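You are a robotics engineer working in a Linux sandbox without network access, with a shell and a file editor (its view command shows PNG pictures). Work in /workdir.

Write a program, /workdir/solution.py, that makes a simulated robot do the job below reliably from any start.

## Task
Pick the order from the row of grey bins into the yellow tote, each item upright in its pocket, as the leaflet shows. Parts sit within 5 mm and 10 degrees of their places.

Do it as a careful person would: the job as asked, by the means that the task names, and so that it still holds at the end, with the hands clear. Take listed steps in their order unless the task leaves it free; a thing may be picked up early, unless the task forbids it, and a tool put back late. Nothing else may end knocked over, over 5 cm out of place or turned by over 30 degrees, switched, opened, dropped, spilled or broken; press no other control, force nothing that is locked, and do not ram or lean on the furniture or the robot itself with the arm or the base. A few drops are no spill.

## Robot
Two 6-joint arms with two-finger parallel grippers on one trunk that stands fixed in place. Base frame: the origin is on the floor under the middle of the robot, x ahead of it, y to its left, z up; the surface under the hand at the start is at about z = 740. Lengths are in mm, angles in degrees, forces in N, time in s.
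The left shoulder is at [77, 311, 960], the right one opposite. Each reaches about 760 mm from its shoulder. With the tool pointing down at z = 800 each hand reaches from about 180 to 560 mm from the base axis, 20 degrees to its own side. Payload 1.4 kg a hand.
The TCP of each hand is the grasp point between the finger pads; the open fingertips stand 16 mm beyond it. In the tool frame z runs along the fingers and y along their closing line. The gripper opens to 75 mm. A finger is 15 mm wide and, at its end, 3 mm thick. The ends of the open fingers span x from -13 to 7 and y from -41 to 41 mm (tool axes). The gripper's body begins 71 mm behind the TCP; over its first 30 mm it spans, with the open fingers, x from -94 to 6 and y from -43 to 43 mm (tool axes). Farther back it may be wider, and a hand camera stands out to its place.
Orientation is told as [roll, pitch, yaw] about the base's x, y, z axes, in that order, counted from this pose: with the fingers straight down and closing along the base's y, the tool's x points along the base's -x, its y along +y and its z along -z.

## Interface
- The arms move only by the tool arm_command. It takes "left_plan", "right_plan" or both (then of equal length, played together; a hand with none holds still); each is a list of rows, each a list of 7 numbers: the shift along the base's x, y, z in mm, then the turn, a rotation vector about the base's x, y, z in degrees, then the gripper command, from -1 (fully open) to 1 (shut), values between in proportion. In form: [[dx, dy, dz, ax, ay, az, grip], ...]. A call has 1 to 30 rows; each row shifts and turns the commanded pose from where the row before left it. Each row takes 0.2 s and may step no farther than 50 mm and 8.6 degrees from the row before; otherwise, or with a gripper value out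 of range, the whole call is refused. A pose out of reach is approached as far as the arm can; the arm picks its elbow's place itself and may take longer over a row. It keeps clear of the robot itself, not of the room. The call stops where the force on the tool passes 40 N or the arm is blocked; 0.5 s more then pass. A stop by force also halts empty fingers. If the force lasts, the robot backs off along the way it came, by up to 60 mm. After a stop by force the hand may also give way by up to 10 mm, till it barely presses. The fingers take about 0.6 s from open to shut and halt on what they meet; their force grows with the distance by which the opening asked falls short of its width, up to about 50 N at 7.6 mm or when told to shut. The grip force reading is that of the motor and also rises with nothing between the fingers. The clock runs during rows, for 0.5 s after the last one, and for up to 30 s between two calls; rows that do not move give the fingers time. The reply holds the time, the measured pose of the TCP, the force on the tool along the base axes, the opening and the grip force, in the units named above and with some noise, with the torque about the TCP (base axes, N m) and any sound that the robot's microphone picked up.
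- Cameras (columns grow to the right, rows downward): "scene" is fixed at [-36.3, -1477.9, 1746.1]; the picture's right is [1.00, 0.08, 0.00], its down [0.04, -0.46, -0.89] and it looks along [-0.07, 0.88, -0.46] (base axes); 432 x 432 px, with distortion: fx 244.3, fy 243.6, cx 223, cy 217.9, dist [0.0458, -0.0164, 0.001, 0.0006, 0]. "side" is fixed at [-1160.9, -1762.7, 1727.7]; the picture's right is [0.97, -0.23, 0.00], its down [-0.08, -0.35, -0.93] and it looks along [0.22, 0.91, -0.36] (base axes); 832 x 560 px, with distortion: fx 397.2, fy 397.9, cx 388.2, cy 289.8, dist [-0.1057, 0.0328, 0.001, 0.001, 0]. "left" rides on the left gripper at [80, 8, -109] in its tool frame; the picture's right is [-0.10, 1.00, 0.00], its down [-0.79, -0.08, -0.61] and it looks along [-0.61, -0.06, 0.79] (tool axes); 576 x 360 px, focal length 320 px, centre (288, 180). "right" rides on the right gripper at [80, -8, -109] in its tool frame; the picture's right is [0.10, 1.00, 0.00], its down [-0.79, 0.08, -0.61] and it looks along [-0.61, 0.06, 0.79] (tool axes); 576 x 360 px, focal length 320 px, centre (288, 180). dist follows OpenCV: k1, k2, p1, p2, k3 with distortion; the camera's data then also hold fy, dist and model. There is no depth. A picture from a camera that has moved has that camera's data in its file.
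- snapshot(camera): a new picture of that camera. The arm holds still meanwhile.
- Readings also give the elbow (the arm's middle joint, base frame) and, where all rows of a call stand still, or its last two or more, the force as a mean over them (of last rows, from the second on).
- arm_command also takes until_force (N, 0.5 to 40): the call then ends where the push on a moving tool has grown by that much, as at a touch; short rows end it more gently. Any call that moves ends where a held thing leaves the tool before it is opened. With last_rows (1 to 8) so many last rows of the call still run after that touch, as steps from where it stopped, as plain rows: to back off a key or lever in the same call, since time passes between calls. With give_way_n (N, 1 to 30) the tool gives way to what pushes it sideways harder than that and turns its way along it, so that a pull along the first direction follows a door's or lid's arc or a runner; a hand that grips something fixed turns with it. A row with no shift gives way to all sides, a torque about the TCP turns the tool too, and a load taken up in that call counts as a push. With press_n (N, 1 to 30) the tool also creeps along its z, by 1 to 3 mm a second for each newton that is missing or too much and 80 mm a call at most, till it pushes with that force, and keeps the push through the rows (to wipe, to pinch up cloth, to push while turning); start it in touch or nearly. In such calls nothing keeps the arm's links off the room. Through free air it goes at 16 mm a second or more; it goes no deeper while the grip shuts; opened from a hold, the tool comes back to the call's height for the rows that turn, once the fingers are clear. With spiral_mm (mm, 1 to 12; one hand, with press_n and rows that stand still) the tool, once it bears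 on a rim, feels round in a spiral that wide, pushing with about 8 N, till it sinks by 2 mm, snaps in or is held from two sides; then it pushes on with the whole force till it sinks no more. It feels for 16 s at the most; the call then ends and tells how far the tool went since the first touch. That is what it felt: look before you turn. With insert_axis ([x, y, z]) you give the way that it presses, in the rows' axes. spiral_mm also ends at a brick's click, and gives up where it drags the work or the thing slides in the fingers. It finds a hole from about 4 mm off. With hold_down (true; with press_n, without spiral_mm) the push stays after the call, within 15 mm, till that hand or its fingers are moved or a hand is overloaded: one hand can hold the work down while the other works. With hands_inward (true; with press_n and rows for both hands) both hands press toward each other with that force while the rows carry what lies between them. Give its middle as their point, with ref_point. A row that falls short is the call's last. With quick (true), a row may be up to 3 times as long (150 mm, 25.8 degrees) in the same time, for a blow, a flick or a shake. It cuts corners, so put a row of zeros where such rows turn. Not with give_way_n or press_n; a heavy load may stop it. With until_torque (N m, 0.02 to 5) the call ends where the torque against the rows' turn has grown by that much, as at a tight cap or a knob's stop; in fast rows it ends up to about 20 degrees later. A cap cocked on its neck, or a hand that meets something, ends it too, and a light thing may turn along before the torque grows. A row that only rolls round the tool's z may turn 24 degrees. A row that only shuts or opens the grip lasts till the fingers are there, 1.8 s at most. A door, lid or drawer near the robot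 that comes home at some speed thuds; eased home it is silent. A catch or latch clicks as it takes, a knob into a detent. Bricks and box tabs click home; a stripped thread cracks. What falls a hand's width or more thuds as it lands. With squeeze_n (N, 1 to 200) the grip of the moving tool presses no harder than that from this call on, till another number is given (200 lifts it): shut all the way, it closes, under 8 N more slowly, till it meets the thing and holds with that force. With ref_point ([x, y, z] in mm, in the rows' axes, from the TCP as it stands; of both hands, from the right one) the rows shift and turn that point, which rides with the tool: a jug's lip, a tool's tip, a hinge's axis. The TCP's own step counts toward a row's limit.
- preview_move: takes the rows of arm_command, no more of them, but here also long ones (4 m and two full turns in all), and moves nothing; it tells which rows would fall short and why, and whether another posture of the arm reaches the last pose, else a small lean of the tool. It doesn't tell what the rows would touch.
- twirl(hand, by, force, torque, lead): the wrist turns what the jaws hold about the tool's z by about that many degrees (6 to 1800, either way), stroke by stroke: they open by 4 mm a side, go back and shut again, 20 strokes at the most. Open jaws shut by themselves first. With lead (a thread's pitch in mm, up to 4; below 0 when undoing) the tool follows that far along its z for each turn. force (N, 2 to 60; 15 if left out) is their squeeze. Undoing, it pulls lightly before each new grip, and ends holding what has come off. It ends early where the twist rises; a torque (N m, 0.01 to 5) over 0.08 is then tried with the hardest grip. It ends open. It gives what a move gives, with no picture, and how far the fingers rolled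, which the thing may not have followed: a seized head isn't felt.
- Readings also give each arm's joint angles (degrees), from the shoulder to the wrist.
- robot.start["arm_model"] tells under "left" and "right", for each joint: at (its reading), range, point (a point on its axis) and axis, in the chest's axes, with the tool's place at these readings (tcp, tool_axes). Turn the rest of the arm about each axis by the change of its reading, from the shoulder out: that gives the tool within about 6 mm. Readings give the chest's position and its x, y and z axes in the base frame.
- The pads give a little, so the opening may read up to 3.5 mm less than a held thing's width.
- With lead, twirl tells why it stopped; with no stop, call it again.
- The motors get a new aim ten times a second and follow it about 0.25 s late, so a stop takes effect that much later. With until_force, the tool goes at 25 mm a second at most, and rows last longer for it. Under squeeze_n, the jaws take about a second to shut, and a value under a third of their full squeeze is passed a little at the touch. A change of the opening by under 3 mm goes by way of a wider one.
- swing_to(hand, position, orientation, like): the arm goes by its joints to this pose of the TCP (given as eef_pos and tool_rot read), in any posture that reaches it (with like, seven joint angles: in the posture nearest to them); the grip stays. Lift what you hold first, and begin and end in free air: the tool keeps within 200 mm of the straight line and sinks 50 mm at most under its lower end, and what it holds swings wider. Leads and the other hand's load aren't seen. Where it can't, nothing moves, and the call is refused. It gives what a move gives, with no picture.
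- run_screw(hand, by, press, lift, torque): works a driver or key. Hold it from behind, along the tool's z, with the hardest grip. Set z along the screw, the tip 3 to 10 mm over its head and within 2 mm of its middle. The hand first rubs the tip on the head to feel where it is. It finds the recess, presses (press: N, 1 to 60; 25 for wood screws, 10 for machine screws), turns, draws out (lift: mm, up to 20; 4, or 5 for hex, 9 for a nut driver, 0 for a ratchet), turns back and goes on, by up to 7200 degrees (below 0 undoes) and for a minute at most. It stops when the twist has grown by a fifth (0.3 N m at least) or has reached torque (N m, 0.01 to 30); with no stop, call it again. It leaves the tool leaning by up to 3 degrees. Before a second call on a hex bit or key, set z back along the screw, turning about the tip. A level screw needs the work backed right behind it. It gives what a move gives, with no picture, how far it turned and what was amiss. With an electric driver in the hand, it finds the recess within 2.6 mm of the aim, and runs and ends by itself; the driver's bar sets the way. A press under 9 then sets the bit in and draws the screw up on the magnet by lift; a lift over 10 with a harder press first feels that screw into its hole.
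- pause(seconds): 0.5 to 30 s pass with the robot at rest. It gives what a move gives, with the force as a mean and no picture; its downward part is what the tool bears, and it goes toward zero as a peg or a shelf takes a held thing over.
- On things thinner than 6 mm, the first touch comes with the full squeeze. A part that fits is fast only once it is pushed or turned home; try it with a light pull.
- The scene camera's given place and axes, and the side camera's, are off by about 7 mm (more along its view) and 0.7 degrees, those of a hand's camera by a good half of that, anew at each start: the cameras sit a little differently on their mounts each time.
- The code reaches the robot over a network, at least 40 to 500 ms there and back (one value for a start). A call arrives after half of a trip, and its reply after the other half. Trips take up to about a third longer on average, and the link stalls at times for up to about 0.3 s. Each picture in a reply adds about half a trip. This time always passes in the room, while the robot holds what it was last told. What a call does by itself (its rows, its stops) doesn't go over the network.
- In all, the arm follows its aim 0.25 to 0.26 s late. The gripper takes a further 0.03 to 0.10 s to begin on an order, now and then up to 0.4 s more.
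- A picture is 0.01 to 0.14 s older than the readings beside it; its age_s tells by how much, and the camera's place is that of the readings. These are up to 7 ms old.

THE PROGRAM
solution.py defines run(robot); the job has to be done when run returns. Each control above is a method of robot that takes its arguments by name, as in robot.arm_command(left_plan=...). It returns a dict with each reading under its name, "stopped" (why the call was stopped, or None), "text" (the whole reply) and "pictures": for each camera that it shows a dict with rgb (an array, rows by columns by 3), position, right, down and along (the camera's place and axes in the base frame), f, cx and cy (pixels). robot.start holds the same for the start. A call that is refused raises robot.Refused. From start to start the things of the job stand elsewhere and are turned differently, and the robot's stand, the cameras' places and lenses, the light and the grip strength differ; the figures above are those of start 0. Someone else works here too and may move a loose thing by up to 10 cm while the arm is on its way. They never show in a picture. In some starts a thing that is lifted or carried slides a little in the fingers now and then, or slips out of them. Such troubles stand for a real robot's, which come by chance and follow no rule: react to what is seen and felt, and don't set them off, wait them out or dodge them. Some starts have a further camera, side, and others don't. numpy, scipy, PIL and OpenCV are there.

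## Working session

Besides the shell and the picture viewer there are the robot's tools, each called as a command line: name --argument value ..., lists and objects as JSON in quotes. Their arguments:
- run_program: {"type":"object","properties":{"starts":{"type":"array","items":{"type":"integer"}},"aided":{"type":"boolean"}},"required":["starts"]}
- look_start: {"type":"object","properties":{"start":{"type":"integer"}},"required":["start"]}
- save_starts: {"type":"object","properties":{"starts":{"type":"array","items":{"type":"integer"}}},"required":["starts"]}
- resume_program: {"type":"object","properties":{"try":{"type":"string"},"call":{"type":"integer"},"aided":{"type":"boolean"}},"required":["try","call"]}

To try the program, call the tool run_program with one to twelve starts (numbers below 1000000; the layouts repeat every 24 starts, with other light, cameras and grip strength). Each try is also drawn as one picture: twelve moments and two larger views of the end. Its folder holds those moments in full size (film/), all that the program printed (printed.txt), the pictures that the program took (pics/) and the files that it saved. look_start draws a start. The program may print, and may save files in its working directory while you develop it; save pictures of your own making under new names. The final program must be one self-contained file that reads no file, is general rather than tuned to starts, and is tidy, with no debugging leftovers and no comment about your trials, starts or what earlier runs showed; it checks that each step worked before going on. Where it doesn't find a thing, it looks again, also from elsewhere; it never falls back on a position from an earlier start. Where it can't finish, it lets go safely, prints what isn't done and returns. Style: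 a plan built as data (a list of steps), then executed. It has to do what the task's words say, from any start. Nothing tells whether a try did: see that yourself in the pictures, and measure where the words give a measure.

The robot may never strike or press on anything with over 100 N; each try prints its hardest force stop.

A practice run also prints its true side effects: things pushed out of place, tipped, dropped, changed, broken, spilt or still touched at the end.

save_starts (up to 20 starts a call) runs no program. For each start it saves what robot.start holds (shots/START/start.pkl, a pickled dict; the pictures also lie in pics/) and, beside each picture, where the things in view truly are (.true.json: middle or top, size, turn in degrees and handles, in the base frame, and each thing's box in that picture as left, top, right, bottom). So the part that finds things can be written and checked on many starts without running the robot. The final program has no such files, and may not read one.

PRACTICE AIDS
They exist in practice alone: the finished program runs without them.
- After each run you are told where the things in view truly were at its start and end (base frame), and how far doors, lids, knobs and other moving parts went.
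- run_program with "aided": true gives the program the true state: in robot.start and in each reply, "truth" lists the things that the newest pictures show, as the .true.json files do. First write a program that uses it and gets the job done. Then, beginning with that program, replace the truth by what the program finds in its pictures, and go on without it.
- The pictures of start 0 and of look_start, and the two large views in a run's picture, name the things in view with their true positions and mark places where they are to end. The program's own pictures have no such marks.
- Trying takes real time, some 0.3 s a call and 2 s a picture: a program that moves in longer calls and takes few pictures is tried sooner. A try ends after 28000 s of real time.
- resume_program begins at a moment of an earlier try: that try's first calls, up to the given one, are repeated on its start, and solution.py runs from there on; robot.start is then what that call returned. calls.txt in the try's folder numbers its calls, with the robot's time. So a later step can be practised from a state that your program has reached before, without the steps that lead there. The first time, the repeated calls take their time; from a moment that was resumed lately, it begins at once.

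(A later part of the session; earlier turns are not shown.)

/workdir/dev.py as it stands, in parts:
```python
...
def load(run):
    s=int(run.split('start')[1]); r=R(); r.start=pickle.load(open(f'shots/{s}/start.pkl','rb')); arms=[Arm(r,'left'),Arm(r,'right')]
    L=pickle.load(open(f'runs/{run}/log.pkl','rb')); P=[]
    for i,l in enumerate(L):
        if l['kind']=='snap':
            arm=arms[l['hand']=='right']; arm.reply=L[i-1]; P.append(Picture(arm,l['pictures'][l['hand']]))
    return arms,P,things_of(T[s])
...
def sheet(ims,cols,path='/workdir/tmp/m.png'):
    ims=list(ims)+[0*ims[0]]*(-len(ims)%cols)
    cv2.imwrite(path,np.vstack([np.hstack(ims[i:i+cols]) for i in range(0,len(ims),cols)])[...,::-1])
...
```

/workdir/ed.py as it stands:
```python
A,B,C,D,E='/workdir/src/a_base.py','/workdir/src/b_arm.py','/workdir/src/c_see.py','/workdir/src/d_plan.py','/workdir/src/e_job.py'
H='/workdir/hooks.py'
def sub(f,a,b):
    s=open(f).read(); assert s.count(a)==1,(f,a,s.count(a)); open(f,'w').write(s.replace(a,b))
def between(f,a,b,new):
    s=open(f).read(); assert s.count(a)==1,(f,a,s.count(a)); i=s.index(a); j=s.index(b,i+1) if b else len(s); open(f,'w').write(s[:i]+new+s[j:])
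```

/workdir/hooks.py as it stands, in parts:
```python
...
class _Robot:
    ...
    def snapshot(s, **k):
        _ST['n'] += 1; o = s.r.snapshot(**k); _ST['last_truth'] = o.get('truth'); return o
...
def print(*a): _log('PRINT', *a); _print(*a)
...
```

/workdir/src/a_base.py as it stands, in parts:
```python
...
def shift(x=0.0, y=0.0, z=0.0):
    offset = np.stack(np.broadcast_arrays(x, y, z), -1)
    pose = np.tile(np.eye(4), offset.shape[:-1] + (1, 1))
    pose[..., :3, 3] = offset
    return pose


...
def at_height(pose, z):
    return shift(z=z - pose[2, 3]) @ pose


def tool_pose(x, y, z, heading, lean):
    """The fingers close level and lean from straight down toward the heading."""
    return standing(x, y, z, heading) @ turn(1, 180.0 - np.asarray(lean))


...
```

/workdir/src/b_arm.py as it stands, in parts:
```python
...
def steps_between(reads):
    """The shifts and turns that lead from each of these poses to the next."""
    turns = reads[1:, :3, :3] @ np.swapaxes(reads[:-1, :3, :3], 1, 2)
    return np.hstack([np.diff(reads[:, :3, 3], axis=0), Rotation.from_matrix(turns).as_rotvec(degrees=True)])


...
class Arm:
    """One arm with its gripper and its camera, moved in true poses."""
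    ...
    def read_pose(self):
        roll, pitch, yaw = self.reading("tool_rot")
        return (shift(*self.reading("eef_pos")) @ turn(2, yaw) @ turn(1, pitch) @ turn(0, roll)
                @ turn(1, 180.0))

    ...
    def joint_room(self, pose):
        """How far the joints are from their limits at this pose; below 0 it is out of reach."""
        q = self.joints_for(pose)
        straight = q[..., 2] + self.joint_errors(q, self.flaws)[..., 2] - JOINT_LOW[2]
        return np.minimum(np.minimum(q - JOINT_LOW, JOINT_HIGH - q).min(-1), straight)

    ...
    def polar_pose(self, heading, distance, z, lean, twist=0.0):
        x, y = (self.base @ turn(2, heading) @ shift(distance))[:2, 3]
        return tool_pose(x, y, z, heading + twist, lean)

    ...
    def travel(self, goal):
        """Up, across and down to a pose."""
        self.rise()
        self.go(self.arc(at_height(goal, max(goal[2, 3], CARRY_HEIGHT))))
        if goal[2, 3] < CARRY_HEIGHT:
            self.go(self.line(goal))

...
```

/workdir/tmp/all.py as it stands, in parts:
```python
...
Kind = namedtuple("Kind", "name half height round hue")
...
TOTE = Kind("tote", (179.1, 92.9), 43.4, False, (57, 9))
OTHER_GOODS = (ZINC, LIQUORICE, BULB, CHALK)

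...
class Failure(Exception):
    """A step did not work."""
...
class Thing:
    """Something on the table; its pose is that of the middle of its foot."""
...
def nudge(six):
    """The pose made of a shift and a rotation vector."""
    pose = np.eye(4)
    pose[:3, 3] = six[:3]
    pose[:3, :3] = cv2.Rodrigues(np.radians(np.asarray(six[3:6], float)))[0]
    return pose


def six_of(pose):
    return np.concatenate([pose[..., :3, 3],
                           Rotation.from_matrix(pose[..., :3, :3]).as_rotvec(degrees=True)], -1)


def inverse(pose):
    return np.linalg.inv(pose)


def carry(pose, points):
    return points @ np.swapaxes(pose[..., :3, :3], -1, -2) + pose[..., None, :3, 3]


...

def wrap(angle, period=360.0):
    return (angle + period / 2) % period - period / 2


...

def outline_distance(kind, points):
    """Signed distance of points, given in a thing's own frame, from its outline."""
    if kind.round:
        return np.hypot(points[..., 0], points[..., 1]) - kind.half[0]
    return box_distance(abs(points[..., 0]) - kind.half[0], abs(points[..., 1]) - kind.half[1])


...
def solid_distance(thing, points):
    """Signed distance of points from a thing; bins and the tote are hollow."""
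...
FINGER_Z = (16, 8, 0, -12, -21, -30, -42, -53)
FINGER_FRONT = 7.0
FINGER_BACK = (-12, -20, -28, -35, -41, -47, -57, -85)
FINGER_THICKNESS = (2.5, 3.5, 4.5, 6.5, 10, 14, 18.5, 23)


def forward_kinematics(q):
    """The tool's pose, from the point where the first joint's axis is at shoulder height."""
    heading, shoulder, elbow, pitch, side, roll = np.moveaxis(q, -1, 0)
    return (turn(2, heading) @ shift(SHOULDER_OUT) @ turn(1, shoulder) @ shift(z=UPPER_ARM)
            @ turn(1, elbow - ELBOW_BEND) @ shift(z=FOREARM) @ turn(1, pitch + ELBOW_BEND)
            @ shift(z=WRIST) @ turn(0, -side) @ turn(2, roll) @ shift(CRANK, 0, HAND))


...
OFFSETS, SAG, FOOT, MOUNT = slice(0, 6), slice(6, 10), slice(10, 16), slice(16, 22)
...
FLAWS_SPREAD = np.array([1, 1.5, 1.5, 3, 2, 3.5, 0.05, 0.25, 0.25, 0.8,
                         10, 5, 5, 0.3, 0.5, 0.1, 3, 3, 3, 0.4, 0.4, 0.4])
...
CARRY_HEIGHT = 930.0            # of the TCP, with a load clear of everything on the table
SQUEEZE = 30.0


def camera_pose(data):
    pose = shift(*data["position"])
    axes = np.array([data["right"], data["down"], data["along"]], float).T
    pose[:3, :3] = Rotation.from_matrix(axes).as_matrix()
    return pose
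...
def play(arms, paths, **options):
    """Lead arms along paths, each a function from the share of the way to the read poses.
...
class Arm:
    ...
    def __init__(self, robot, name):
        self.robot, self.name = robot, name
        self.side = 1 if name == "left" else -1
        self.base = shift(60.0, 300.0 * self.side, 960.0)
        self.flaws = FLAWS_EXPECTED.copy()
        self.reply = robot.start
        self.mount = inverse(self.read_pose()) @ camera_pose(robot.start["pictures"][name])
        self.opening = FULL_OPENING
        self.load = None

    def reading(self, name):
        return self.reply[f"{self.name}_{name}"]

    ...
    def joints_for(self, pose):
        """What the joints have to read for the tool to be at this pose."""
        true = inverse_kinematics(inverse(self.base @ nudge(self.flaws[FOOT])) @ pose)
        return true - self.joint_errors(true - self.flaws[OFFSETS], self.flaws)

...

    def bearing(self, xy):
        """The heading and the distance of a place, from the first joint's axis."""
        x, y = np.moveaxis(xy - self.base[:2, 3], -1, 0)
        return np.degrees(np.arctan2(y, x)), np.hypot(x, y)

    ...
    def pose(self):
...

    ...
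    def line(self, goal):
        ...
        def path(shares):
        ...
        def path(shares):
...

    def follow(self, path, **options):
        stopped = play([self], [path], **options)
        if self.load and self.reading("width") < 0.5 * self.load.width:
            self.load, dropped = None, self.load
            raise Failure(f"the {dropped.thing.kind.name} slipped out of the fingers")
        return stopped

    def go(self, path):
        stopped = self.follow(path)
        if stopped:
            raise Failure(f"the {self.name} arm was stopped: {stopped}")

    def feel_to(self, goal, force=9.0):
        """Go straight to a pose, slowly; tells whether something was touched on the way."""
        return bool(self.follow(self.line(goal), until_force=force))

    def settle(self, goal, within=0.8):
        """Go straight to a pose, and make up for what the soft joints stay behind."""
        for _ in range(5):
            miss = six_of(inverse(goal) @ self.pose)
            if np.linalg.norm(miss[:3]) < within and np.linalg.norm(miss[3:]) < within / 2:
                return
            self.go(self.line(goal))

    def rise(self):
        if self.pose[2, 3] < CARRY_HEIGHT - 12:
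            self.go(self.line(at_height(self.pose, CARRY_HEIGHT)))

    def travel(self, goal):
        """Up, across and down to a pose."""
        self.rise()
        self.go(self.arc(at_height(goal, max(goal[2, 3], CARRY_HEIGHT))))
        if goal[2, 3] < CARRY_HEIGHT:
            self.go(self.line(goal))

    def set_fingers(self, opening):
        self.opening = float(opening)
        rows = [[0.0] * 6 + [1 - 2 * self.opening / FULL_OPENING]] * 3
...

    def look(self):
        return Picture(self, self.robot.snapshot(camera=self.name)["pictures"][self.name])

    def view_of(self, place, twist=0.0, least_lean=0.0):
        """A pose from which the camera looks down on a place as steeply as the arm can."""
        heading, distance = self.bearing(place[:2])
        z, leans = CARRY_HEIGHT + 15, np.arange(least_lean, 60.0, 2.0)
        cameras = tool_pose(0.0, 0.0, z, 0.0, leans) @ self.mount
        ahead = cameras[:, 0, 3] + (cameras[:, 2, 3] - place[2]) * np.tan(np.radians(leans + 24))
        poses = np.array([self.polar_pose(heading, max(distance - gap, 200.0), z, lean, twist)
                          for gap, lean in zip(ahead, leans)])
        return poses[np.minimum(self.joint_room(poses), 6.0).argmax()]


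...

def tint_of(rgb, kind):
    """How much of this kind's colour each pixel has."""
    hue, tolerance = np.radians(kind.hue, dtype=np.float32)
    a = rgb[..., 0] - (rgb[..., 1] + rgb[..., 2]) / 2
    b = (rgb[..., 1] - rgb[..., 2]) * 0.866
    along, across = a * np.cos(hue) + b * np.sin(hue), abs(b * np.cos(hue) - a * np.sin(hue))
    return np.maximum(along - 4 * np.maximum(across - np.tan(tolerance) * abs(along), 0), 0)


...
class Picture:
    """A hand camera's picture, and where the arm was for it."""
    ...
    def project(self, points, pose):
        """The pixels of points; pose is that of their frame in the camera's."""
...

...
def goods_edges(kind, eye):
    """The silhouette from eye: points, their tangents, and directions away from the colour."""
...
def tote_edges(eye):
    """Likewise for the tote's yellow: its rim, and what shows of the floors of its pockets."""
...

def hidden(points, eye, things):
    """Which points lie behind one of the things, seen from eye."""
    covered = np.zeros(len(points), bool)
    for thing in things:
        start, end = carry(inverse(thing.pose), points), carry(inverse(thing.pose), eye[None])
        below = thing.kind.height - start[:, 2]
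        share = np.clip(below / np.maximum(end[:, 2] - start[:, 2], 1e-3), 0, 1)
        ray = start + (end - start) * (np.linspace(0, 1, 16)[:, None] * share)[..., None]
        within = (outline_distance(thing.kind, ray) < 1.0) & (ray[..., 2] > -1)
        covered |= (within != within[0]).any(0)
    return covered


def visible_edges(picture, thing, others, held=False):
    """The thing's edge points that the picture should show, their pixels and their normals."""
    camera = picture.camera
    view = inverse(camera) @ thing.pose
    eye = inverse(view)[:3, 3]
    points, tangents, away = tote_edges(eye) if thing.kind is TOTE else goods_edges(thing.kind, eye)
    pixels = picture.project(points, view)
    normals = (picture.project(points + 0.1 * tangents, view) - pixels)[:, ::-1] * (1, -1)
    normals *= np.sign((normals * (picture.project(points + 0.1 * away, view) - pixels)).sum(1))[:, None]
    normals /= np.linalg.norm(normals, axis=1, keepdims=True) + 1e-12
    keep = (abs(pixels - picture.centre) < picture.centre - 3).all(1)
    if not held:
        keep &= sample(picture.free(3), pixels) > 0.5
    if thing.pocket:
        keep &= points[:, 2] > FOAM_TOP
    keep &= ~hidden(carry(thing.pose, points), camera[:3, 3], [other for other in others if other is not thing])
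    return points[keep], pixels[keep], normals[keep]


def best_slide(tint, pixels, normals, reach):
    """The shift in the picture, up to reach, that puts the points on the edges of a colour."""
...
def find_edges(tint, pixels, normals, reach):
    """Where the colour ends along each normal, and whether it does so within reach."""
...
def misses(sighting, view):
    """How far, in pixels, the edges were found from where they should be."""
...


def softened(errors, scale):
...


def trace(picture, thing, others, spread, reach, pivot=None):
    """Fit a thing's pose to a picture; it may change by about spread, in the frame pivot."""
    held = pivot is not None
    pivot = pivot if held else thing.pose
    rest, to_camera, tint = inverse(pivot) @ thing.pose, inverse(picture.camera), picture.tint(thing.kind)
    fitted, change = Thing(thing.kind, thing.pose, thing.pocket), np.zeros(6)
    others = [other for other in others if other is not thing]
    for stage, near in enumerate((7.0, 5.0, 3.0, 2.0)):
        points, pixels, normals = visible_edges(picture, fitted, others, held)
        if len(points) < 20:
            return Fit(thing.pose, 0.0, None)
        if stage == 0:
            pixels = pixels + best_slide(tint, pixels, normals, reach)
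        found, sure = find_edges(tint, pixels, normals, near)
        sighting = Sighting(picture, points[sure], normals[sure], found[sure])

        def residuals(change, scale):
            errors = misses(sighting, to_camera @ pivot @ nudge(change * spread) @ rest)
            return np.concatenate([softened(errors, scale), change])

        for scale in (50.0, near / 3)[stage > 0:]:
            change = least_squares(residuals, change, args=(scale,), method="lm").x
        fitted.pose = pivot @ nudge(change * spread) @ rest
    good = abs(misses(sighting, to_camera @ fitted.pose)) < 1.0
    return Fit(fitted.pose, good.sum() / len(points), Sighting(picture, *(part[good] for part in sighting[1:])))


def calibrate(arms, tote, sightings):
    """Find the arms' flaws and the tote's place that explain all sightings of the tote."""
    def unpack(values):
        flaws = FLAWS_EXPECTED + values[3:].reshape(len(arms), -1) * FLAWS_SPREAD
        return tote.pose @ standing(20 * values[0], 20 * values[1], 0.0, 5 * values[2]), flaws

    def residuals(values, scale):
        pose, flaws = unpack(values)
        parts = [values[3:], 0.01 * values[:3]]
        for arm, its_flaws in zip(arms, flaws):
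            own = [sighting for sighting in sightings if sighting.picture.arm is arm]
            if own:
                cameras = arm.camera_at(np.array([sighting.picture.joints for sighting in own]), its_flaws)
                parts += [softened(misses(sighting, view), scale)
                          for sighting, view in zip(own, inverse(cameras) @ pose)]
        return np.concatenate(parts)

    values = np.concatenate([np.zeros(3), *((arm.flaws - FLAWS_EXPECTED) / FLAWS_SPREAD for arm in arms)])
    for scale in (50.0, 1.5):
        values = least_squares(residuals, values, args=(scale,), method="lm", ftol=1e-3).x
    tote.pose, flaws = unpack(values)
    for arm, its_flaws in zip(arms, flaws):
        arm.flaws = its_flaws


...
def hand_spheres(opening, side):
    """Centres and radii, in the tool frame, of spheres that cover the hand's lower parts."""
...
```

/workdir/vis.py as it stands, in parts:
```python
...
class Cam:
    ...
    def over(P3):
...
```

View /workdir/tmp/m.png

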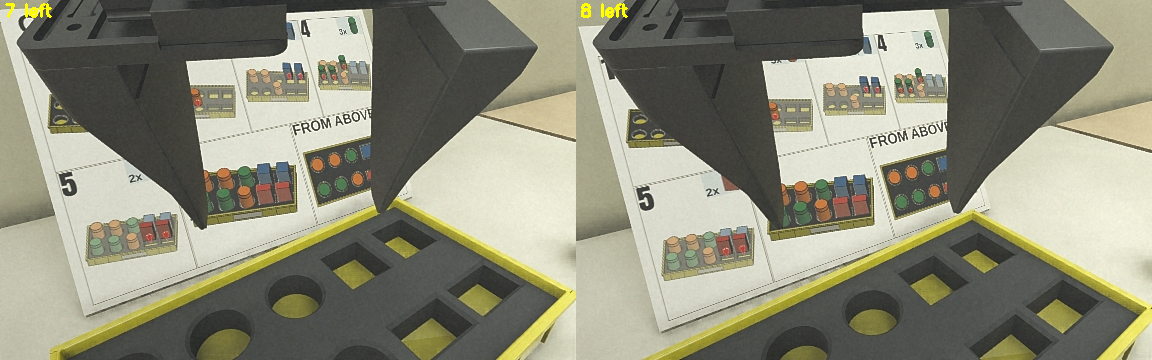

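```bash
cd /workdir
python3 - <<'E'
import glob,cv2,numpy as np
fs=[f for f in sorted(glob.glob('/workdir/runs/013_start0/pics/*.png')) if not f.split('/')[-1].startswith('000')]
G=[cv2.GaussianBlur(cv2.imread(f).astype('f4').mean(2),(0,0),1.5) for f in fs]
print([ (int((abs(G[i]-G[i+1])>8).sum()),round(float(np.quantile(abs(G[i]-G[i+1]),.995)),1)) for i in range(30) if i%3<2])
M=np.float32([[1,0,0],[0,1,.5]]); print(np.quantile(abs(cv2.warpAffine(G[0],M,(576,360),borderMode=1)-G[1]),.995))
E
cat src/a_base.py src/b_arm.py src/c_see.py > solution.py && cat >> solution.py <<'E'

def run(robot):
    import pickle,re
    out=[]; arms=[Arm(robot,'left'),Arm(robot,'right')]
    for arm in arms: arm.flaws[:]=0; arm.travel(arm.polar_pose(60*arm.side,400,1000,30))
    arm=arms[1]; arm.travel(arm.polar_pose(10,400,1000,30))
    for y in (-480,-300,-150,0,130):
      for hd in (-60,-30,0,30,60,90):
        for lean in (0,25,45,65):
          for z in (805,870,935):
            if lean==0 and z==870: continue
            g=tool_pose(400,y,z,hd,lean)
            if arm.joint_room(g)<2: continue
            xs=np.arange(400,140,-10.); room=arm.joint_room(shift(xs-400)@g); n=np.argmax(np.r_[room,-1]<1)
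            if n<3: continue
            st=steps_between(np.array([arm.read_pose(),at_height(g,940) if arm.joint_room(at_height(g,940))>1 else g,g,shift(xs[n-1]-400)@g]))
            r=robot.preview_move(right_plan=[[*x,-1] for x in st.tolist()])
            out.append((y,hd,lean,z,xs[n-1],r['text'][:200]))
    pickle.dump(out,open('body.pkl','wb'))
E
```

```text
[(0, 2.6), (22315, 9.5), (127924, 18.3), (46597, 11.5), (77613, 106.5), (143178, 21.3), (1, 3.6), (13262, 9.2), (68758, 12.7), (68684, 12.1), (34, 6.7), (0, 2.4), (0, 3.6), (142244, 15.2), (72024, 103.2), (128806, 93.3), (45340, 11.9), (195446, 29.1), (0, 2.5), (96989, 14.2)]
11.366924
```

run_program --starts '[0]' --aided true

```text
start 0: the program ran to its end; ended at 60 s after 268 calls; force stops 0; side effects: none; picture: runs/014_start0/film.png
truly, at the start (base frame, mm): order tote middle [610.0, 66.0, 762.0], turned -83.0 degrees; mint tin middle [326.0, -31.0, 787.0], turned -96.0 degrees; mint tin middle [565.0, -242.0, 783.0], turned -82.0 degrees; vitamin jar middle [564.0, 345.0, 783.0], turned -173.0 degrees; crayon box middle [316.0, -231.0, 790.0], turned 10.0 degrees; crayon box middle [391.0, -429.0, 786.0], turned -121.0 degrees; vitamin jar middle [347.0, 346.0, 787.0], turned 60.0 degrees; vitamin jar middle [546.0, 427.0, 783.0], turned -144.0 degrees; mint tin middle [401.0, -114.0, 787.0], turned -22.0 degrees; fairy light box middle [413.0, 207.0, 789.0], turned 111.0 degrees; fairy light box middle [334.0, 103.0, 789.0], turned -95.0 degrees; liquorice tin middle [327.0, -117.0, 787.0], turned -135.0 degrees; zinc jar middle [329.0, 448.0, 787.0], turned -73.0 degrees; third pick bin middle [361.0, -71.0, 772.0], turned -88.0 degrees; first pick bin middle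 [361.0, 405.0, 772.0], turned -94.0 degrees; fourth pick bin middle [365.0, -304.0, 772.0], turned -83.0 degrees
truly, at the end (base frame, mm): order tote middle [610.0, 66.0, 762.0], turned -83.0 degrees; mint tin middle [326.0, -31.0, 787.0], turned -96.0 degrees; mint tin middle [565.0, -242.0, 783.0], turned -82.0 degrees; vitamin jar middle [564.0, 345.0, 783.0], turned -173.0 degrees; crayon box middle [316.0, -231.0, 790.0], turned 10.0 degrees; crayon box middle [391.0, -429.0, 786.0], turned -121.0 degrees; vitamin jar middle [347.0, 346.0, 787.0], turned 60.0 degrees; vitamin jar middle [546.0, 427.0, 783.0], turned -144.0 degrees; mint tin middle [401.0, -114.0, 787.0], turned -22.0 degrees; fairy light box middle [413.0, 207.0, 789.0], turned 111.0 degrees; fairy light box middle [334.0, 103.0, 789.0], turned -95.0 degrees; chalk box middle [404.0, -344.0, 786.0], turned -79.0 degrees; fourth pick bin middle [365.0, -304.0, 772.0], turned -83.0 degrees; liquorice tin middle [327.0, -117.0, 787.0], turned -135.0 degrees; zinc jar middle [329.0, 448.0, 787.0], turned -73.0 degrees; third pick bin middle [361.0, -71.0, 772.0], turned -88.0 degrees
```

```bash
cd /workdir && cat > t34.py <<'E'
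from dev import *
import re,collections
out=pickle.load(open('runs/014_start0/body.pkl','rb')); print(len(out),collections.Counter(re.sub(r'[\d.]+ mm.*','',o[5])[:110] for o in out))
for y,hd,lean,z,x,t in out:
    m=re.search(r"\(row 3: the arm would meet the robot's body; short by ([\d.]+)",t)
    if m and y in(-300,0,-480) and hd in(0,60,-60,30):
        g=tool_pose(x+float(m[1]),y,z,hd,lean); print(y,hd,lean,z,'x',g[0,3],'cam',carry(g,np.array([[88.5,-9,-120.]]))[0].round(),end=' | ')
E
python3 t34.py | fold -w 3000
```

```text
265 Counter({"right hand would fall short: row 3 (row 3: the arm would meet the robot's body; short by ": 160, 'every row is in reach': 105})
-480 -60 25 805 x 189.0 cam [ 116. -371.  876.] | -480 -60 25 870 x 176.0 cam [ 103. -371.  941.] | -480 -60 45 805 x 262.0 cam [ 180. -357.  827.] | -480 -60 45 870 x 192.0 cam [ 110. -357.  892.] | -480 -60 45 935 x 203.0 cam [ 121. -357.  957.] | -480 -60 65 935 x 176.0 cam [  95. -358.  906.] | -480 0 0 805 x 169.0 cam [  80. -489.  925.] | -480 0 25 805 x 194.0 cam [  63. -489.  876.] | -480 0 45 805 x 213.0 cam [  66. -489.  827.] | -480 0 65 805 x 224.0 cam [  78. -489.  776.] | -480 30 0 805 x 197.0 cam [ 125. -532.  925.] | -480 30 25 805 x 184.0 cam [  75. -553.  876.] | -480 30 45 805 x 187.0 cam [  64. -562.  827.] | -480 60 0 805 x 198.0 cam [ 162. -561.  925.] | -300 -60 0 805 x 221.0 cam [ 169. -228.  925.] | -300 -60 0 935 x 173.0 cam [ 121. -228. 1055.] | -300 -60 25 805 x 234.0 cam [ 161. -191.  876.] | -300 -60 25 870 x 202.0 cam [ 129. -191.  941.] | -300 -60 25 935 x 185.0 cam [ 112. -191. 1006.] | -300 -60 45 805 x 264.0 cam [ 182. -177.  827.] | -300 -60 45 870 x 197.0 cam [ 115. -177.  892.] | -300 -60 45 935 x 196.0 cam [ 114. -177.  957.] | -300 0 0 805 x 221.0 cam [ 132. -309.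  925.] | -300 0 0 935 x 176.0 cam [  87. -309. 1055.] | -300 0 25 805 x 247.0 cam [ 116. -309.  876.] | -300 0 25 870 x 271.0 cam [ 140. -309.  941.] | -300 0 25 935 x 253.0 cam [ 122. -309. 1006.] | -300 0 45 805 x 323.0 cam [ 176. -309.  827.] | -300 0 45 870 x 264.0 cam [ 117. -309.  892.] | -300 0 45 935 x 291.0 cam [ 144. -309.  957.] | -300 0 65 935 x 267.0 cam [ 121. -309.  906.] | -300 30 0 805 x 200.0 cam [ 128. -352.  925.] | -300 30 25 805 x 223.0 cam [ 114. -373.  876.] | -300 30 25 870 x 190.0 cam [  81. -373.  941.] | -300 30 25 935 x 163.0 cam [  54. -373. 1006.] | -300 30 45 805 x 303.0 cam [ 180. -382.  827.] | -300 30 45 870 x 224.0 cam [ 101. -382.  892.] | -300 30 45 935 x 184.0 cam [  61. -382.  957.] | -300 30 65 870 x 304.0 cam [ 182. -381.  841.] | -300 60 0 805 x 218.0 cam [ 182. -381.  925.] | -300 60 0 935 x 175.0 cam [ 139. -381. 1055.] | -300 60 25 805 x 234.0 cam [ 176. -418.  876.] | -300 60 25 870 x 200.0 cam [ 142. -418.  941.] | -300 60 25 935 x 189.0 cam [ 131. -418. 1006.] | -300 60 45 805 x 242.0 cam [ 176. -432.  827.] | -300 60 45 870 x 195.0 cam [ 129. -432.  892.] | -300 60 45 935 x 199.0 cam [ 133. -432.  957.] | 0 -60 0 805 x 221.0 cam [169.  72. 925.] | 0 0 0 805 x 171.0 cam [ 82.  -9. 925.] | 0 0 25 805 x 195.0 cam [ 64.  -9. 876.] | 0 0 25 870 x 165.0 cam [ 34.  -9. 941.] | 0 0 45 805 x 324.0 cam [177.  -9. 827.] | 0 0 45 870 x 160.0 cam [ 13.  -9. 892.] | 0 0 65 805 x 310.0 cam [164.  -9. 776.] | 0 0 65 870 x 324.0 cam [178.  -9. 841.] | 0 0 65 935 x 165.0 cam [ 19.  -9. 906.] | 0 30 0 805 x 201.0 cam [129. -52. 925.] | 0 30 25 805 x 223.0 cam [114. -73. 876.] | 0 30 25 870 x 185.0 cam [ 76. -73. 941.] | 0 30 45 805 x 302.0 cam [179. -82. 827.] | 0 30 45 870 x 182.0 cam [ 59. -82. 892.] | 0 30 65 805 x 288.0 cam [166. -81.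 776.] | 0 30 65 870 x 304.0 cam [182. -81. 841.] | 0 60 0 805 x 221.0 cam [185.
 -81. 925.] | 0 60 25 805 x 234.0 cam [ 176. -118.  876.] | 0 60 25 870 x 200.0 cam [ 142. -118.  941.] | 0 60 45 805 x 245.0 cam [ 179. -132.  827.] | 0 60 45 870 x 195.0 cam [ 129. -132.  892.] | 0 60 65 805 x 247.0 cam [ 182. -131.  776.] | 0 60 65 870 x 247.0 cam [ 182. -131.  841.] | 
```

```bash
cd /workdir && cat > t34.py <<'E'
from dev import *
import re,collections
out=pickle.load(open('runs/014_start0/body.pkl','rb'))
c,r=hand_spheres(75,-1)
def test(px,py,pz,R,verbose=False):
    body=[Thing(Kind('p',(px,py),pz,False,None),np.eye(4)),Thing(Kind('b',(R,R),1020,True,None),shift(60,-300))]
    bad=[];over=[]
    for y,hd,lean,z,x,t in out:
        m=re.search(r"short by ([\d.]+)",t); lim=x+float(m[1]) if m else x
        xs=np.arange(400,x,-2.); P=carry(shift(xs-400)@tool_pose(400,y,z,hd,lean),c)
        d=np.min([(solid_distance(b,P)-r).min(-1) for b in body],0); n=np.argmax(np.r_[d,-1]<0); mine=xs[max(n-1,0)]
        if m and lim>205 and mine<lim-1: bad.append((y,hd,lean,z,lim,float(mine)))
        if mine>max(lim,225)+8: over.append((y,hd,lean,z,float(lim),float(mine)))
    print(px,py,pz,R,len(bad),bad[:8],'over',len(over),over[:6] if verbose else '')
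test(160,440,850,65); test(165,440,850,70,True)
fs=[f for f in sorted(glob.glob('/workdir/runs/013_start0/pics/*.png')) if not f.split('/')[-1].startswith('000')]
def nz(im):
    g=np.log(cv2.GaussianBlur(im.astype('f4').mean(2),(0,0),1.5)+20); return g-cv2.GaussianBlur(g,(0,0),5)
G=[nz(cv2.imread(f)) for f in fs]
print([round(float(100*np.quantile(abs(G[i]-G[i+1]),.995)),1) for i in range(30) if i%3<2])
for s in(.3,.6,1): print(100*np.quantile(abs(cv2.warpAffine(G[0],np.float32([[1,0,0],[0,1,s]]),(576,360),borderMode=1)-G[1]),.995))
E
python3 t34.py
```

```text
160 440 850 65 35 [(-300, -60, 0, 805, np.float64(221.0), 212.0), (-300, -60, 25, 805, np.float64(234.0), 222.0), (-300, -60, 45, 805, np.float64(264.0), 262.0), (-300, 30, 25, 805, np.float64(223.0), 210.0), (-300, 60, 0, 805, np.float64(218.0), 212.0), (-300, 60, 25, 805, np.float64(234.0), 222.0), (-300, 90, 0, 805, np.float64(228.0), 216.0), (-300, 90, 25, 805, np.float64(231.0), 216.0)] over 21 
165 440 850 70 30 [(-300, -60, 0, 805, np.float64(221.0), 218.0), (-300, -60, 25, 805, np.float64(234.0), 226.0), (-300, 30, 25, 805, np.float64(223.0), 216.0), (-300, 60, 25, 805, np.float64(234.0), 226.0), (-300, 90, 0, 805, np.float64(228.0), 222.0), (-300, 90, 25, 805, np.float64(231.0), 222.0), (-300, 90, 25, 870, np.float64(207.0), 194.0), (-150, -60, 0, 805, np.float64(221.0), 218.0)] over 28 [(-480, 0, 65, 805, 224.0, 264.0), (-300, -30, 25, 805, 237.0, 246.0), (-300, -30, 25, 870, 223.0, 246.0), (-300, -30, 25, 935, 156.0, 246.0), (-300, -30, 45, 935, 236.0, 250.0), (-300, -30, 65, 935, 232.0, 270.0)]
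[2.5, 2.5, 2.6, 2.7, 37.8, 2.6, 2.4, 2.3, 3.5, 2.6, 2.4, 2.5, 2.2, 2.2, 36.6, 39.8, 2.9, 2.7, 2.5, 2.5]
4.4254313
8.154028
13.678494
```

```bash
cd /workdir && cat > t34.py <<'E'
from dev import *
import re
out=pickle.load(open('runs/014_start0/body.pkl','rb'))
D=[]
for y,hd,lean,z,x,t in out:
    m=re.search(r"short by ([\d.]+)",t); lim=x+float(m[1]) if m else x
    D.append((tool_pose(max(lim,0),y,z,hd,lean),bool(m),lim,(y,hd,lean,z)))
tools=np.array([d[0] for d in D]); hit=np.array([d[1] and d[2]>200 for d in D])
def dist(v):
    px,py,pz,R,rc,ax,ay,az,ar,tr=v
    c=np.array([[88.5,-9,-120],[ax,ay,az],[ax,-ay,az],[0,37,10],[0,-37,10]]); r=np.array([rc,ar,ar,tr,tr])
    body=[Thing(Kind('p',(px,py),pz,False,None),np.eye(4)),Thing(Kind('b',(R,R),1000,True,None),shift(60,-300))]
    P=carry(tools,c); return np.min([(solid_distance(b,P)-r).min(-1) for b in body],0)
def res(v): d=dist(v); return np.r_[np.where(hit,d,np.minimum(d,0))*np.where(hit&(d>0),2,1),0.1*(v-v0)]
v0=np.array([155,420,845,55,25,0,45,-70,30,12.]); v=least_squares(res,v0,loss='soft_l1',f_scale=3).x; print(v)
d=dist(v); print([(D[i][3],round(D[i][2]),round(d[i])) for i in range(len(D)) if hit[i] and d[i]>3],'\n',[(D[i][3],round(D[i][2]),round(d[i])) for i in range(len(D)) if d[i]<-8 and D[i][2]>200])
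E
python3 t34.py
```

```text
[175.1 424.8 870.7  73.2   5.4  -3.6  60.7 -61.   -4.8  -6. ]
[((-480, -60, 45, 935), 203, 5), ((-300, -30, 45, 870), 243, 5), ((-300, 0, 45, 935), 291, 5), ((-300, 30, 45, 870), 224, 13), ((-150, 30, 45, 870), 233, 6), ((-150, 30, 45, 935), 235, 7), ((-150, 60, 45, 935), 206, 3), ((0, 30, 0, 805), 201, 4)] 
 [((-300, 0, 25, 805), 247, -22), ((-300, 0, 45, 870), 264, -21), ((-300, 0, 65, 935), 267, -17), ((-150, -30, 65, 805), 300, -12), ((-150, 0, 65, 805), 310, -17), ((0, -30, 65, 805), 300, -12), ((0, 0, 65, 805), 310, -17), ((0, 30, 65, 805), 288, -15), ((130, 0, 65, 805), 315, -12), ((130, 30, 65, 805), 288, -15)]
```

```bash
cd /workdir && cat > t35.py <<'E'
from dev import *
ims=[]
for s,n in((0,'left'),(5,'right'),(9,'left')):
    r=R(); r.start=pickle.load(open(f'shots/{s}/start.pkl','rb')); a=Arm(r,n); p=Picture(a,r.start['pictures'][n])
    im=np.clip(p.rgb*1.8,0,255).astype('u1'); k=3; x0,y0=130,95
    im=cv2.resize(im[y0:y0+130,x0:x0+330],None,fx=k,fy=k,interpolation=cv2.INTER_CUBIC)
    for sg in(-1,1):
        for col,P in(((255,0,255),[(b,sg*37.5,z) for z,b in zip(FINGER_Z,FINGER_BACK)]),((0,255,255),[(7,sg*(37.5+t),z) for z,t in zip(FINGER_Z,FINGER_THICKNESS)]),((0,255,0),[(7,sg*37.5,z) for z in FINGER_Z]),((255,255,0),[(b,sg*(37.5+t),z) for z,b,t in zip(FINGER_Z,FINGER_BACK,FINGER_THICKNESS)])):
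            for q in p.project(np.array(P,float),inverse(a.mount)): cv2.circle(im,(int((q[0]-x0+.5)*k),int((q[1]-y0+.5)*k)),2,col,-1)
    ims.append(im[::-1,::-1])
sheet(ims,1)
E
python3 t35.py
```

```text
(no output)
```

View /workdir/tmp/m.png

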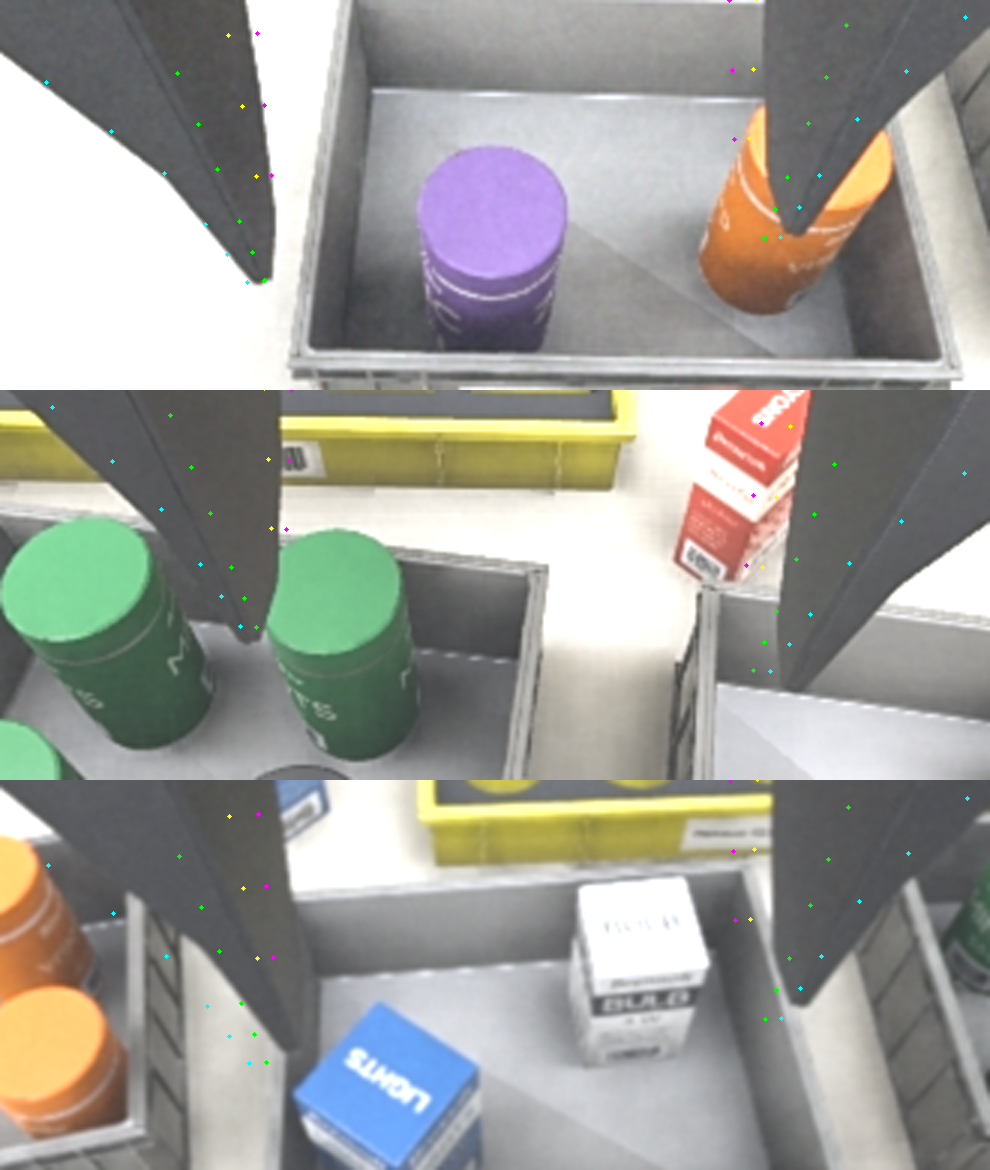

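```bash
cd /workdir && cat > t35.py <<'E'
from dev import *
def finger_pts(back,thick,w=75.):
    z=np.arange(14.,-30,-2.); P=[];Tn=[];Aw=[]
    for sg in(-1,1):
        for f,aw in((lambda z:np.c_[np.interp(-z,-np.array(FINGER_Z),back),sg*w/2+0*z,z],-1),(lambda z:np.c_[7+0*z,sg*(w/2+np.interp(-z,-np.array(FINGER_Z),thick)),z],1)):
            P.append(f(z)); Tn.append(f(z+.5)-f(z-.5)); Aw.append(np.tile([0,sg*aw,0],(len(z),1)))
        P.append([[7,sg*(w/2+1),16]]*1); Tn.append([[0,1,0]]); Aw.append([[0,0,1]])
    return [np.concatenate(x).astype(float) for x in(P,Tn,Aw)]
pics=[]
for s in range(24):
    r=R(); r.start=pickle.load(open(f'shots/{s}/start.pkl','rb'))
    for n in('left','right'):
        a=Arm(r,n); p=Picture(a,r.start['pictures'][n]); p.dark=np.maximum(6.0-np.log(p.rgb.mean(2)+10),0)*60; p.m=np.zeros(6); pics.append(p)
back,thick=np.array(FINGER_BACK,float),np.array(FINGER_THICKNESS,float); SP=np.array([3,3,3,.4,.4,.4])
def geo(p,back,thick,m):
    P,Tn,Aw=finger_pts(back,thick); v=inverse(p.arm.mount@nudge(m)); px=p.project(P,v)
    n=(p.project(P+.1*Tn,v)-px)[:,::-1]*(1,-1); n*=np.sign((n*(p.project(P+.1*Aw,v)-px)).sum(1))[:,None]; return px,n/np.linalg.norm(n,axis=1,keepdims=True)
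for it,near in enumerate((7,5,3,2,2)):
    for p in pics:
        px,n=geo(p,back,thick,p.m)
        if it==0: px=px+best_slide(p.dark**2/100,px,n,20)
        p.found,p.sure=find_edges(p.dark,px,n,near); p.n=n
    def err(p,b,t,m): return ((p.project(finger_pts(b,t)[0],inverse(p.arm.mount@nudge(m)))-p.found)*p.n).sum(1)[p.sure]
    for rep in range(3):
        for p in pics: p.m=SP*least_squares(lambda v:np.r_[softened(err(p,back,thick,v*SP),near/3 if it or rep else 50),v],p.m/SP,method='lm').x
        mean=np.mean([p.m for p in pics],0)
        for p in pics: p.m=p.m-mean*[0,1,1,0,0,0]*.7
        f=lambda v:np.r_[np.concatenate([softened(err(p,np.r_[v[:6],back[6:]],np.r_[v[6:],thick[6:]],p.m),near/3) for p in pics]),.1*(v-np.r_[FINGER_BACK[:6],FINGER_THICKNESS[:6]])]
        v=least_squares(f,np.r_[back[:6],thick[:6]],method='lm',max_nfev=60).x; back[:6],thick[:6]=v[:6],v[6:]
    E=[err(p,back,thick,p.m) for p in pics]
    print(back,thick,'mean',mean,'sd',np.std([p.m for p in pics],0),'med %.2f'%np.median(abs(np.concatenate(E))),'good',np.quantile([(abs(e)<1).sum()/90 for e in E],[0,.1,.5]).round(2).tolist())
print(np.mean([p.m for p in pics[::2]],0),np.mean([p.m for p in pics[1::2]],0),[p.m[:3] for p in pics[:2]+pics[6:8]+pics[36:38]])
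for run in('012_start0','012_start3','012_start18'): d=pickle.load(open(f'runs/{run}/rec.pkl','rb')); print([f[MOUNT][:3] for f in d['flaws'].values()])
E
python3 t35.py
```

```text
[ -8.7 -15.8 -21.7 -29.9 -35.2 -41.3 -57.  -85. ] [ 1.4  2.8  4.1  6.4 10.  13.7 18.5 23. ] mean [ 0.2 -1.   0.4  0.4  0.   0. ] sd [2.7 2.4 4.  0.4 0.3 0.2] med 0.25 good [0.48, 0.53, 0.77]
[ -8.  -15.6 -21.5 -29.  -34.7 -40.3 -57.  -85. ] [ 0.9  2.4  3.7  5.9  9.5 13.2 18.5 23. ] mean [ 0.4 -0.3  0.2  0.2  0.   0. ] sd [2.5 2.3 3.9 0.2 0.1 0.2] med 0.18 good [0.49, 0.52, 0.9]
[ -7.7 -15.1 -21.3 -28.7 -34.3 -39.9 -57.  -85. ] [ 0.6  2.2  3.6  5.7  9.2 13.1 18.5 23. ] mean [ 0.4 -0.1  0.1  0.1  0.   0. ] sd [2.4 2.4 3.7 0.2 0.1 0.2] med 0.17 good [0.49, 0.5, 0.91]
[ -6.9 -14.4 -20.6 -28.1 -33.6 -39.2 -57.  -85. ] [ 0.5  2.3  3.7  5.8  9.2 13.1 18.5 23. ] mean [ 0.5 -0.1  0.1  0.   0.   0. ] sd [2.2 2.4 3.1 0.1 0.1 0.2] med 0.16 good [0.46, 0.51, 0.91]
[ -6.8 -14.2 -20.5 -28.  -33.5 -38.9 -57.  -85. ] [ 0.4  2.3  3.6  5.8  9.2 13.1 18.5 23. ] mean [ 0.5 -0.   0.   0.   0.   0. ] sd [2.2 2.4 3.1 0.1 0.1 0.2] med 0.15 good [0.49, 0.51, 0.9]
[-0.5 -0.3  0.7 -0.  -0.   0.1] [ 1.5  0.3 -0.7  0.   0.  -0.1] [array([-0.1,  1.4, -1.5]), array([ 2.3, -1.8,  3.9]), array([-2.1,  4.3, -1.6]), array([-0.7, -1.6, -2.7]), array([-4.4, -0.4,  0.2]), array([ 4.9, -0.3, -1.3])]
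[array([ 5.7, -0.1,  0.7]), array([-1.1, -2.7, -1.3])]
[array([1.8, 2.5, 6.1]), array([-1.6, -2.5, -6.4])]
[array([-2.8, -0.4, -3. ]), array([ 6.1,  0.1, -3.5])]
```

```bash
cd /workdir && python3 - <<'E'
from ed import *
# ---- arm
sub(B,'''SQUEEZE = 30.0
''','''SQUEEZE = 30.0
TOUCH = 10.0

# The robot's stand and an arm's foot, with the room that the robot keeps from them.
STAND = Thing(Kind("stand", (181, 431), 876, False, None), np.eye(4))
ARM_FOOT = Kind("arm foot", (82, 82), 1000, True, None)
''')
sub(B,'''        self.load = None

    def reading''','''        self.load = None
        self.keep_out = 0.0

    def reading''')
sub(B,'''    def bearing(self, xy):''','''    def body_room(self, poses):
        """How much closer the robot would let the hand come to its own body."""
        reads = self.base @ forward_kinematics(self.joints_for(poses))
        points = carry(reads, np.array([(88, 9 * self.side, -120), (-4, 58, -61), (-4, -58, -61), (0, 0, 10)]))
        parts = (STAND, Thing(ARM_FOOT, at_height(self.base, 0.0)))
        return np.min([solid_distance(part, points) for part in parts], (0, -1)) - self.keep_out

    def bearing(self, xy):''')
between(B,'    def follow(self','    def rise(self)','''    def follow(self, path, **options):
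        stopped = play([self], [path], **options)
        if "the robot's body" in self.reply["text"]:
            self.keep_out += 4.0
        if self.load and self.reading("width") < 0.5 * self.load.width:
            self.load, dropped = None, self.load
            raise Failure(f"the {dropped.thing.kind.name} slipped out of the fingers")
        return stopped

    def go(self, path):
        end = path(np.array([0.0, 1.0]))[-1]
        stopped = self.follow(path)
        if stopped or apart(self.read_pose(), end) > 20:
            raise Failure(f"the {self.name} arm did not arrive ({stopped or 'it fell short'})")

    def feel_to(self, goal):
        """Go straight to a pose, slowly and no farther than a touch; gives the distance left.

        The joints' friction can feel like a touch, so it goes on as long as it gets on.
        """
        left = apart(self.pose, goal)
        for _ in range(4):
            stopped = self.follow(self.line(goal), until_force=TOUCH)
            before, left = left, apart(self.pose, goal)
            if not stopped or left > before - 2.0:
                break
        return left

    def settle(self, goal, within=0.8):
        """Go straight to a pose, and make up for what the soft joints stay behind."""
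        for _ in range(4):
            miss = six_of(inverse(goal) @ self.pose)
            if np.linalg.norm(miss[:3]) < within and np.linalg.norm(miss[3:]) < within / 2:
                return
            self.go(self.line(goal))

''')
between(B,'    def look(self)','    def view_of','''    def look(self):
        """A picture; one that is taken as a joint slips is off, so two in a row have to agree."""
        shots = []
        while len(shots) < 2 or (len(shots) < 6 and not alike(shots[-2]["rgb"], shots[-1]["rgb"])):
            shots.append(self.robot.snapshot(camera=self.name)["pictures"][self.name])
        return Picture(self, {**shots[-1], "rgb": np.mean([shot["rgb"] for shot in shots[-2:]], 0)})

''')
sub(A,'''def wrap(angle''','''def apart(pose, other):
    return np.linalg.norm(pose[:3, 3] - other[:3, 3])


def wrap(angle''')
sub(A,'''FINGER_THICKNESS = (2.5, 3.5, 4.5, 6.5, 10, 14, 18.5, 23)
''','''FINGER_THICKNESS = (2.5, 3.5, 4.5, 6.5, 10, 14, 18.5, 23)
# Likewise for the outline of its end, as it shows in the hand's camera: z, back edge, thickness.
FINGER_OUTLINE = ((-30, -38.9, 13.1), (-12, -28.0, 5.8), (0, -20.5, 3.6), (8, -14.2, 2.3), (16, -6.8, 0.4))
''')
sub(A,'''OTHER_GOODS = (''','''FINGER = Kind("finger", None, None, False, None)
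OTHER_GOODS = (''')
# ---- seeing
sub(C,'''def tint_of(rgb, kind):
    """How much of this kind's colour each pixel has."""
''','''def alike(rgb, other):
    """Whether two pictures show the same to within a pixel, whatever their brightness."""
    change = np.subtract(*(np.log(cv2.GaussianBlur(image.mean(2), (0, 0), 1.5) + 20) for image in (rgb, other)))
    return np.quantile(abs(change - cv2.GaussianBlur(change, (0, 0), 5)), 0.995) < 0.08


def tint_of(rgb, kind):
    """How much of this kind's colour each pixel has; that of a finger is darkness."""
    if kind is FINGER:
        return 60 * np.maximum(6 - np.log(rgb.mean(-1) + 10), 0)
''')
sub(C,'''def hidden(points, eye, things):''','''def finger_edges():
    """Likewise for a finger whose inner face lies at y = 0."""
    z = np.arange(-28.0, 15.0, 2.0)
    nodes, backs, thicknesses = np.transpose(FINGER_OUTLINE)
    inner = np.c_[np.interp(z, nodes, backs), 0 * z, z]
    outer = np.c_[FINGER_FRONT + 0 * z, np.interp(z, nodes, thicknesses), z]
    return (np.vstack([inner, outer]), np.vstack([np.gradient(inner, axis=0), np.gradient(outer, axis=0)]),
            np.repeat([[0.0, -1.0, 0.0], [0.0, 1.0, 0.0]], len(z), 0))


def hidden(points, eye, things):''')
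sub(C,'''    points, tangents, away = tote_edges(eye) if thing.kind is TOTE else goods_edges(thing.kind, eye)
''','''    points, tangents, away = (tote_edges(eye) if thing.kind is TOTE else
                              finger_edges() if thing.kind is FINGER else goods_edges(thing.kind, eye))
''')
sub(C,'''    for stage, near in enumerate((7.0, 5.0, 3.0, 2.0)):
''','''    zoom = 1.0 if thing.kind in (TOTE, FINGER) else max(220 / apart(picture.camera, middle_of(thing)), 1.0)
    for stage, near in enumerate(zoom * np.array([7.0, 5.0, 3.0, 2.0])):
''')
sub(C,"to_camera @ fitted.pose)) < 1.0","to_camera @ fitted.pose)) < zoom")
sub(A,'''def outline_distance(kind''','''def middle_of(thing):
    return thing.pose @ shift(z=thing.kind.height / 2)


def outline_distance(kind''')
between(C,'def calibrate(arms','    def unpack','''def sight_fingers(picture):
    """Sightings of the open fingers, with their points in the tool frame."""
    sightings = []
    for sign in (-1, 1):
        place = np.diag([1.0, sign, 1.0, 1.0]) @ shift(y=picture.opening / 2)
        fit = trace(picture, Thing(FINGER, picture.tool @ place), [], FLAWS_SPREAD[MOUNT], 20, picture.tool)
        if fit.match > 0.7:
            sightings.append(fit.sighting._replace(points=carry(place, fit.sighting.points)))
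    return sightings


def calibrate(arms, tote, sightings, fingers):
    """Find the arms' flaws and the tote's place that explain the sightings of tote and fingers."""
''')
sub(C,'''                          for sighting, view in zip(own, inverse(cameras) @ pose)]
''','''                          for sighting, view in zip(own, inverse(cameras) @ pose)]
            view = inverse(arm.mount @ nudge(its_flaws[MOUNT]))
            parts += [softened(misses(sighting, view), scale) for sighting in fingers if sighting.picture.arm is arm]
''')
E
cat > t35.py <<'E'
from dev import *
M=[];N=[]
for s in range(24):
    r=R(); r.start=pickle.load(open(f'shots/{s}/start.pkl','rb'))
    for n in('left','right'):
        a=Arm(r,n); p=Picture(a,r.start['pictures'][n]); S=sight_fingers(p); N.append(len(S)); SP=FLAWS_SPREAD[MOUNT]
        if len(S)==2:
            f=lambda v:np.concatenate([misses(x,inverse(a.mount@nudge(v*SP))) for x in S]+[v]); v=least_squares(f,np.zeros(6)).x; M.append(np.r_[v*SP,np.std(f(v)[:-6])])
            if s in(0,3,18): print(s,n,M[-1].round(2).tolist())
np.set_printoptions(precision=2); print(N,np.mean(M,0),np.std(M,0),np.max(np.abs(M),0))
E
python3 t35.py
```

```text
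0 left [1.78, 0.26, 6.01, -0.17, 0.12, 0.3, 0.26]
0 right [2.42, -2.15, 3.84, -0.08, -0.01, -0.04, 0.24]
3 right [-0.93, -1.59, -2.67, 0.22, 0.08, -0.07, 0.3]
18 left [-4.36, -0.73, 0.51, -0.06, -0.21, 0.05, 0.18]
18 right [4.92, -0.66, -1.08, -0.02, 0.11, -0.23, 0.19]
[2, 2, 2, 1, 2, 2, 1, 2, 2, 2, 2, 2, 2, 2, 2, 2, 2, 2, 2, 2, 2, 2, 2, 2, 2, 2, 2, 2, 2, 2, 2, 2, 2, 2, 2, 2, 2, 2, 2, 2, 2, 2, 2, 2, 2, 2, 2, 2] [ 0.77 -0.57  2.15 -0.01 -0.02 -0.01  0.26] [2.12 2.39 4.63 0.16 0.14 0.24 0.04] [ 5.44  7.29 12.65  0.36  0.33  0.52  0.38]
```

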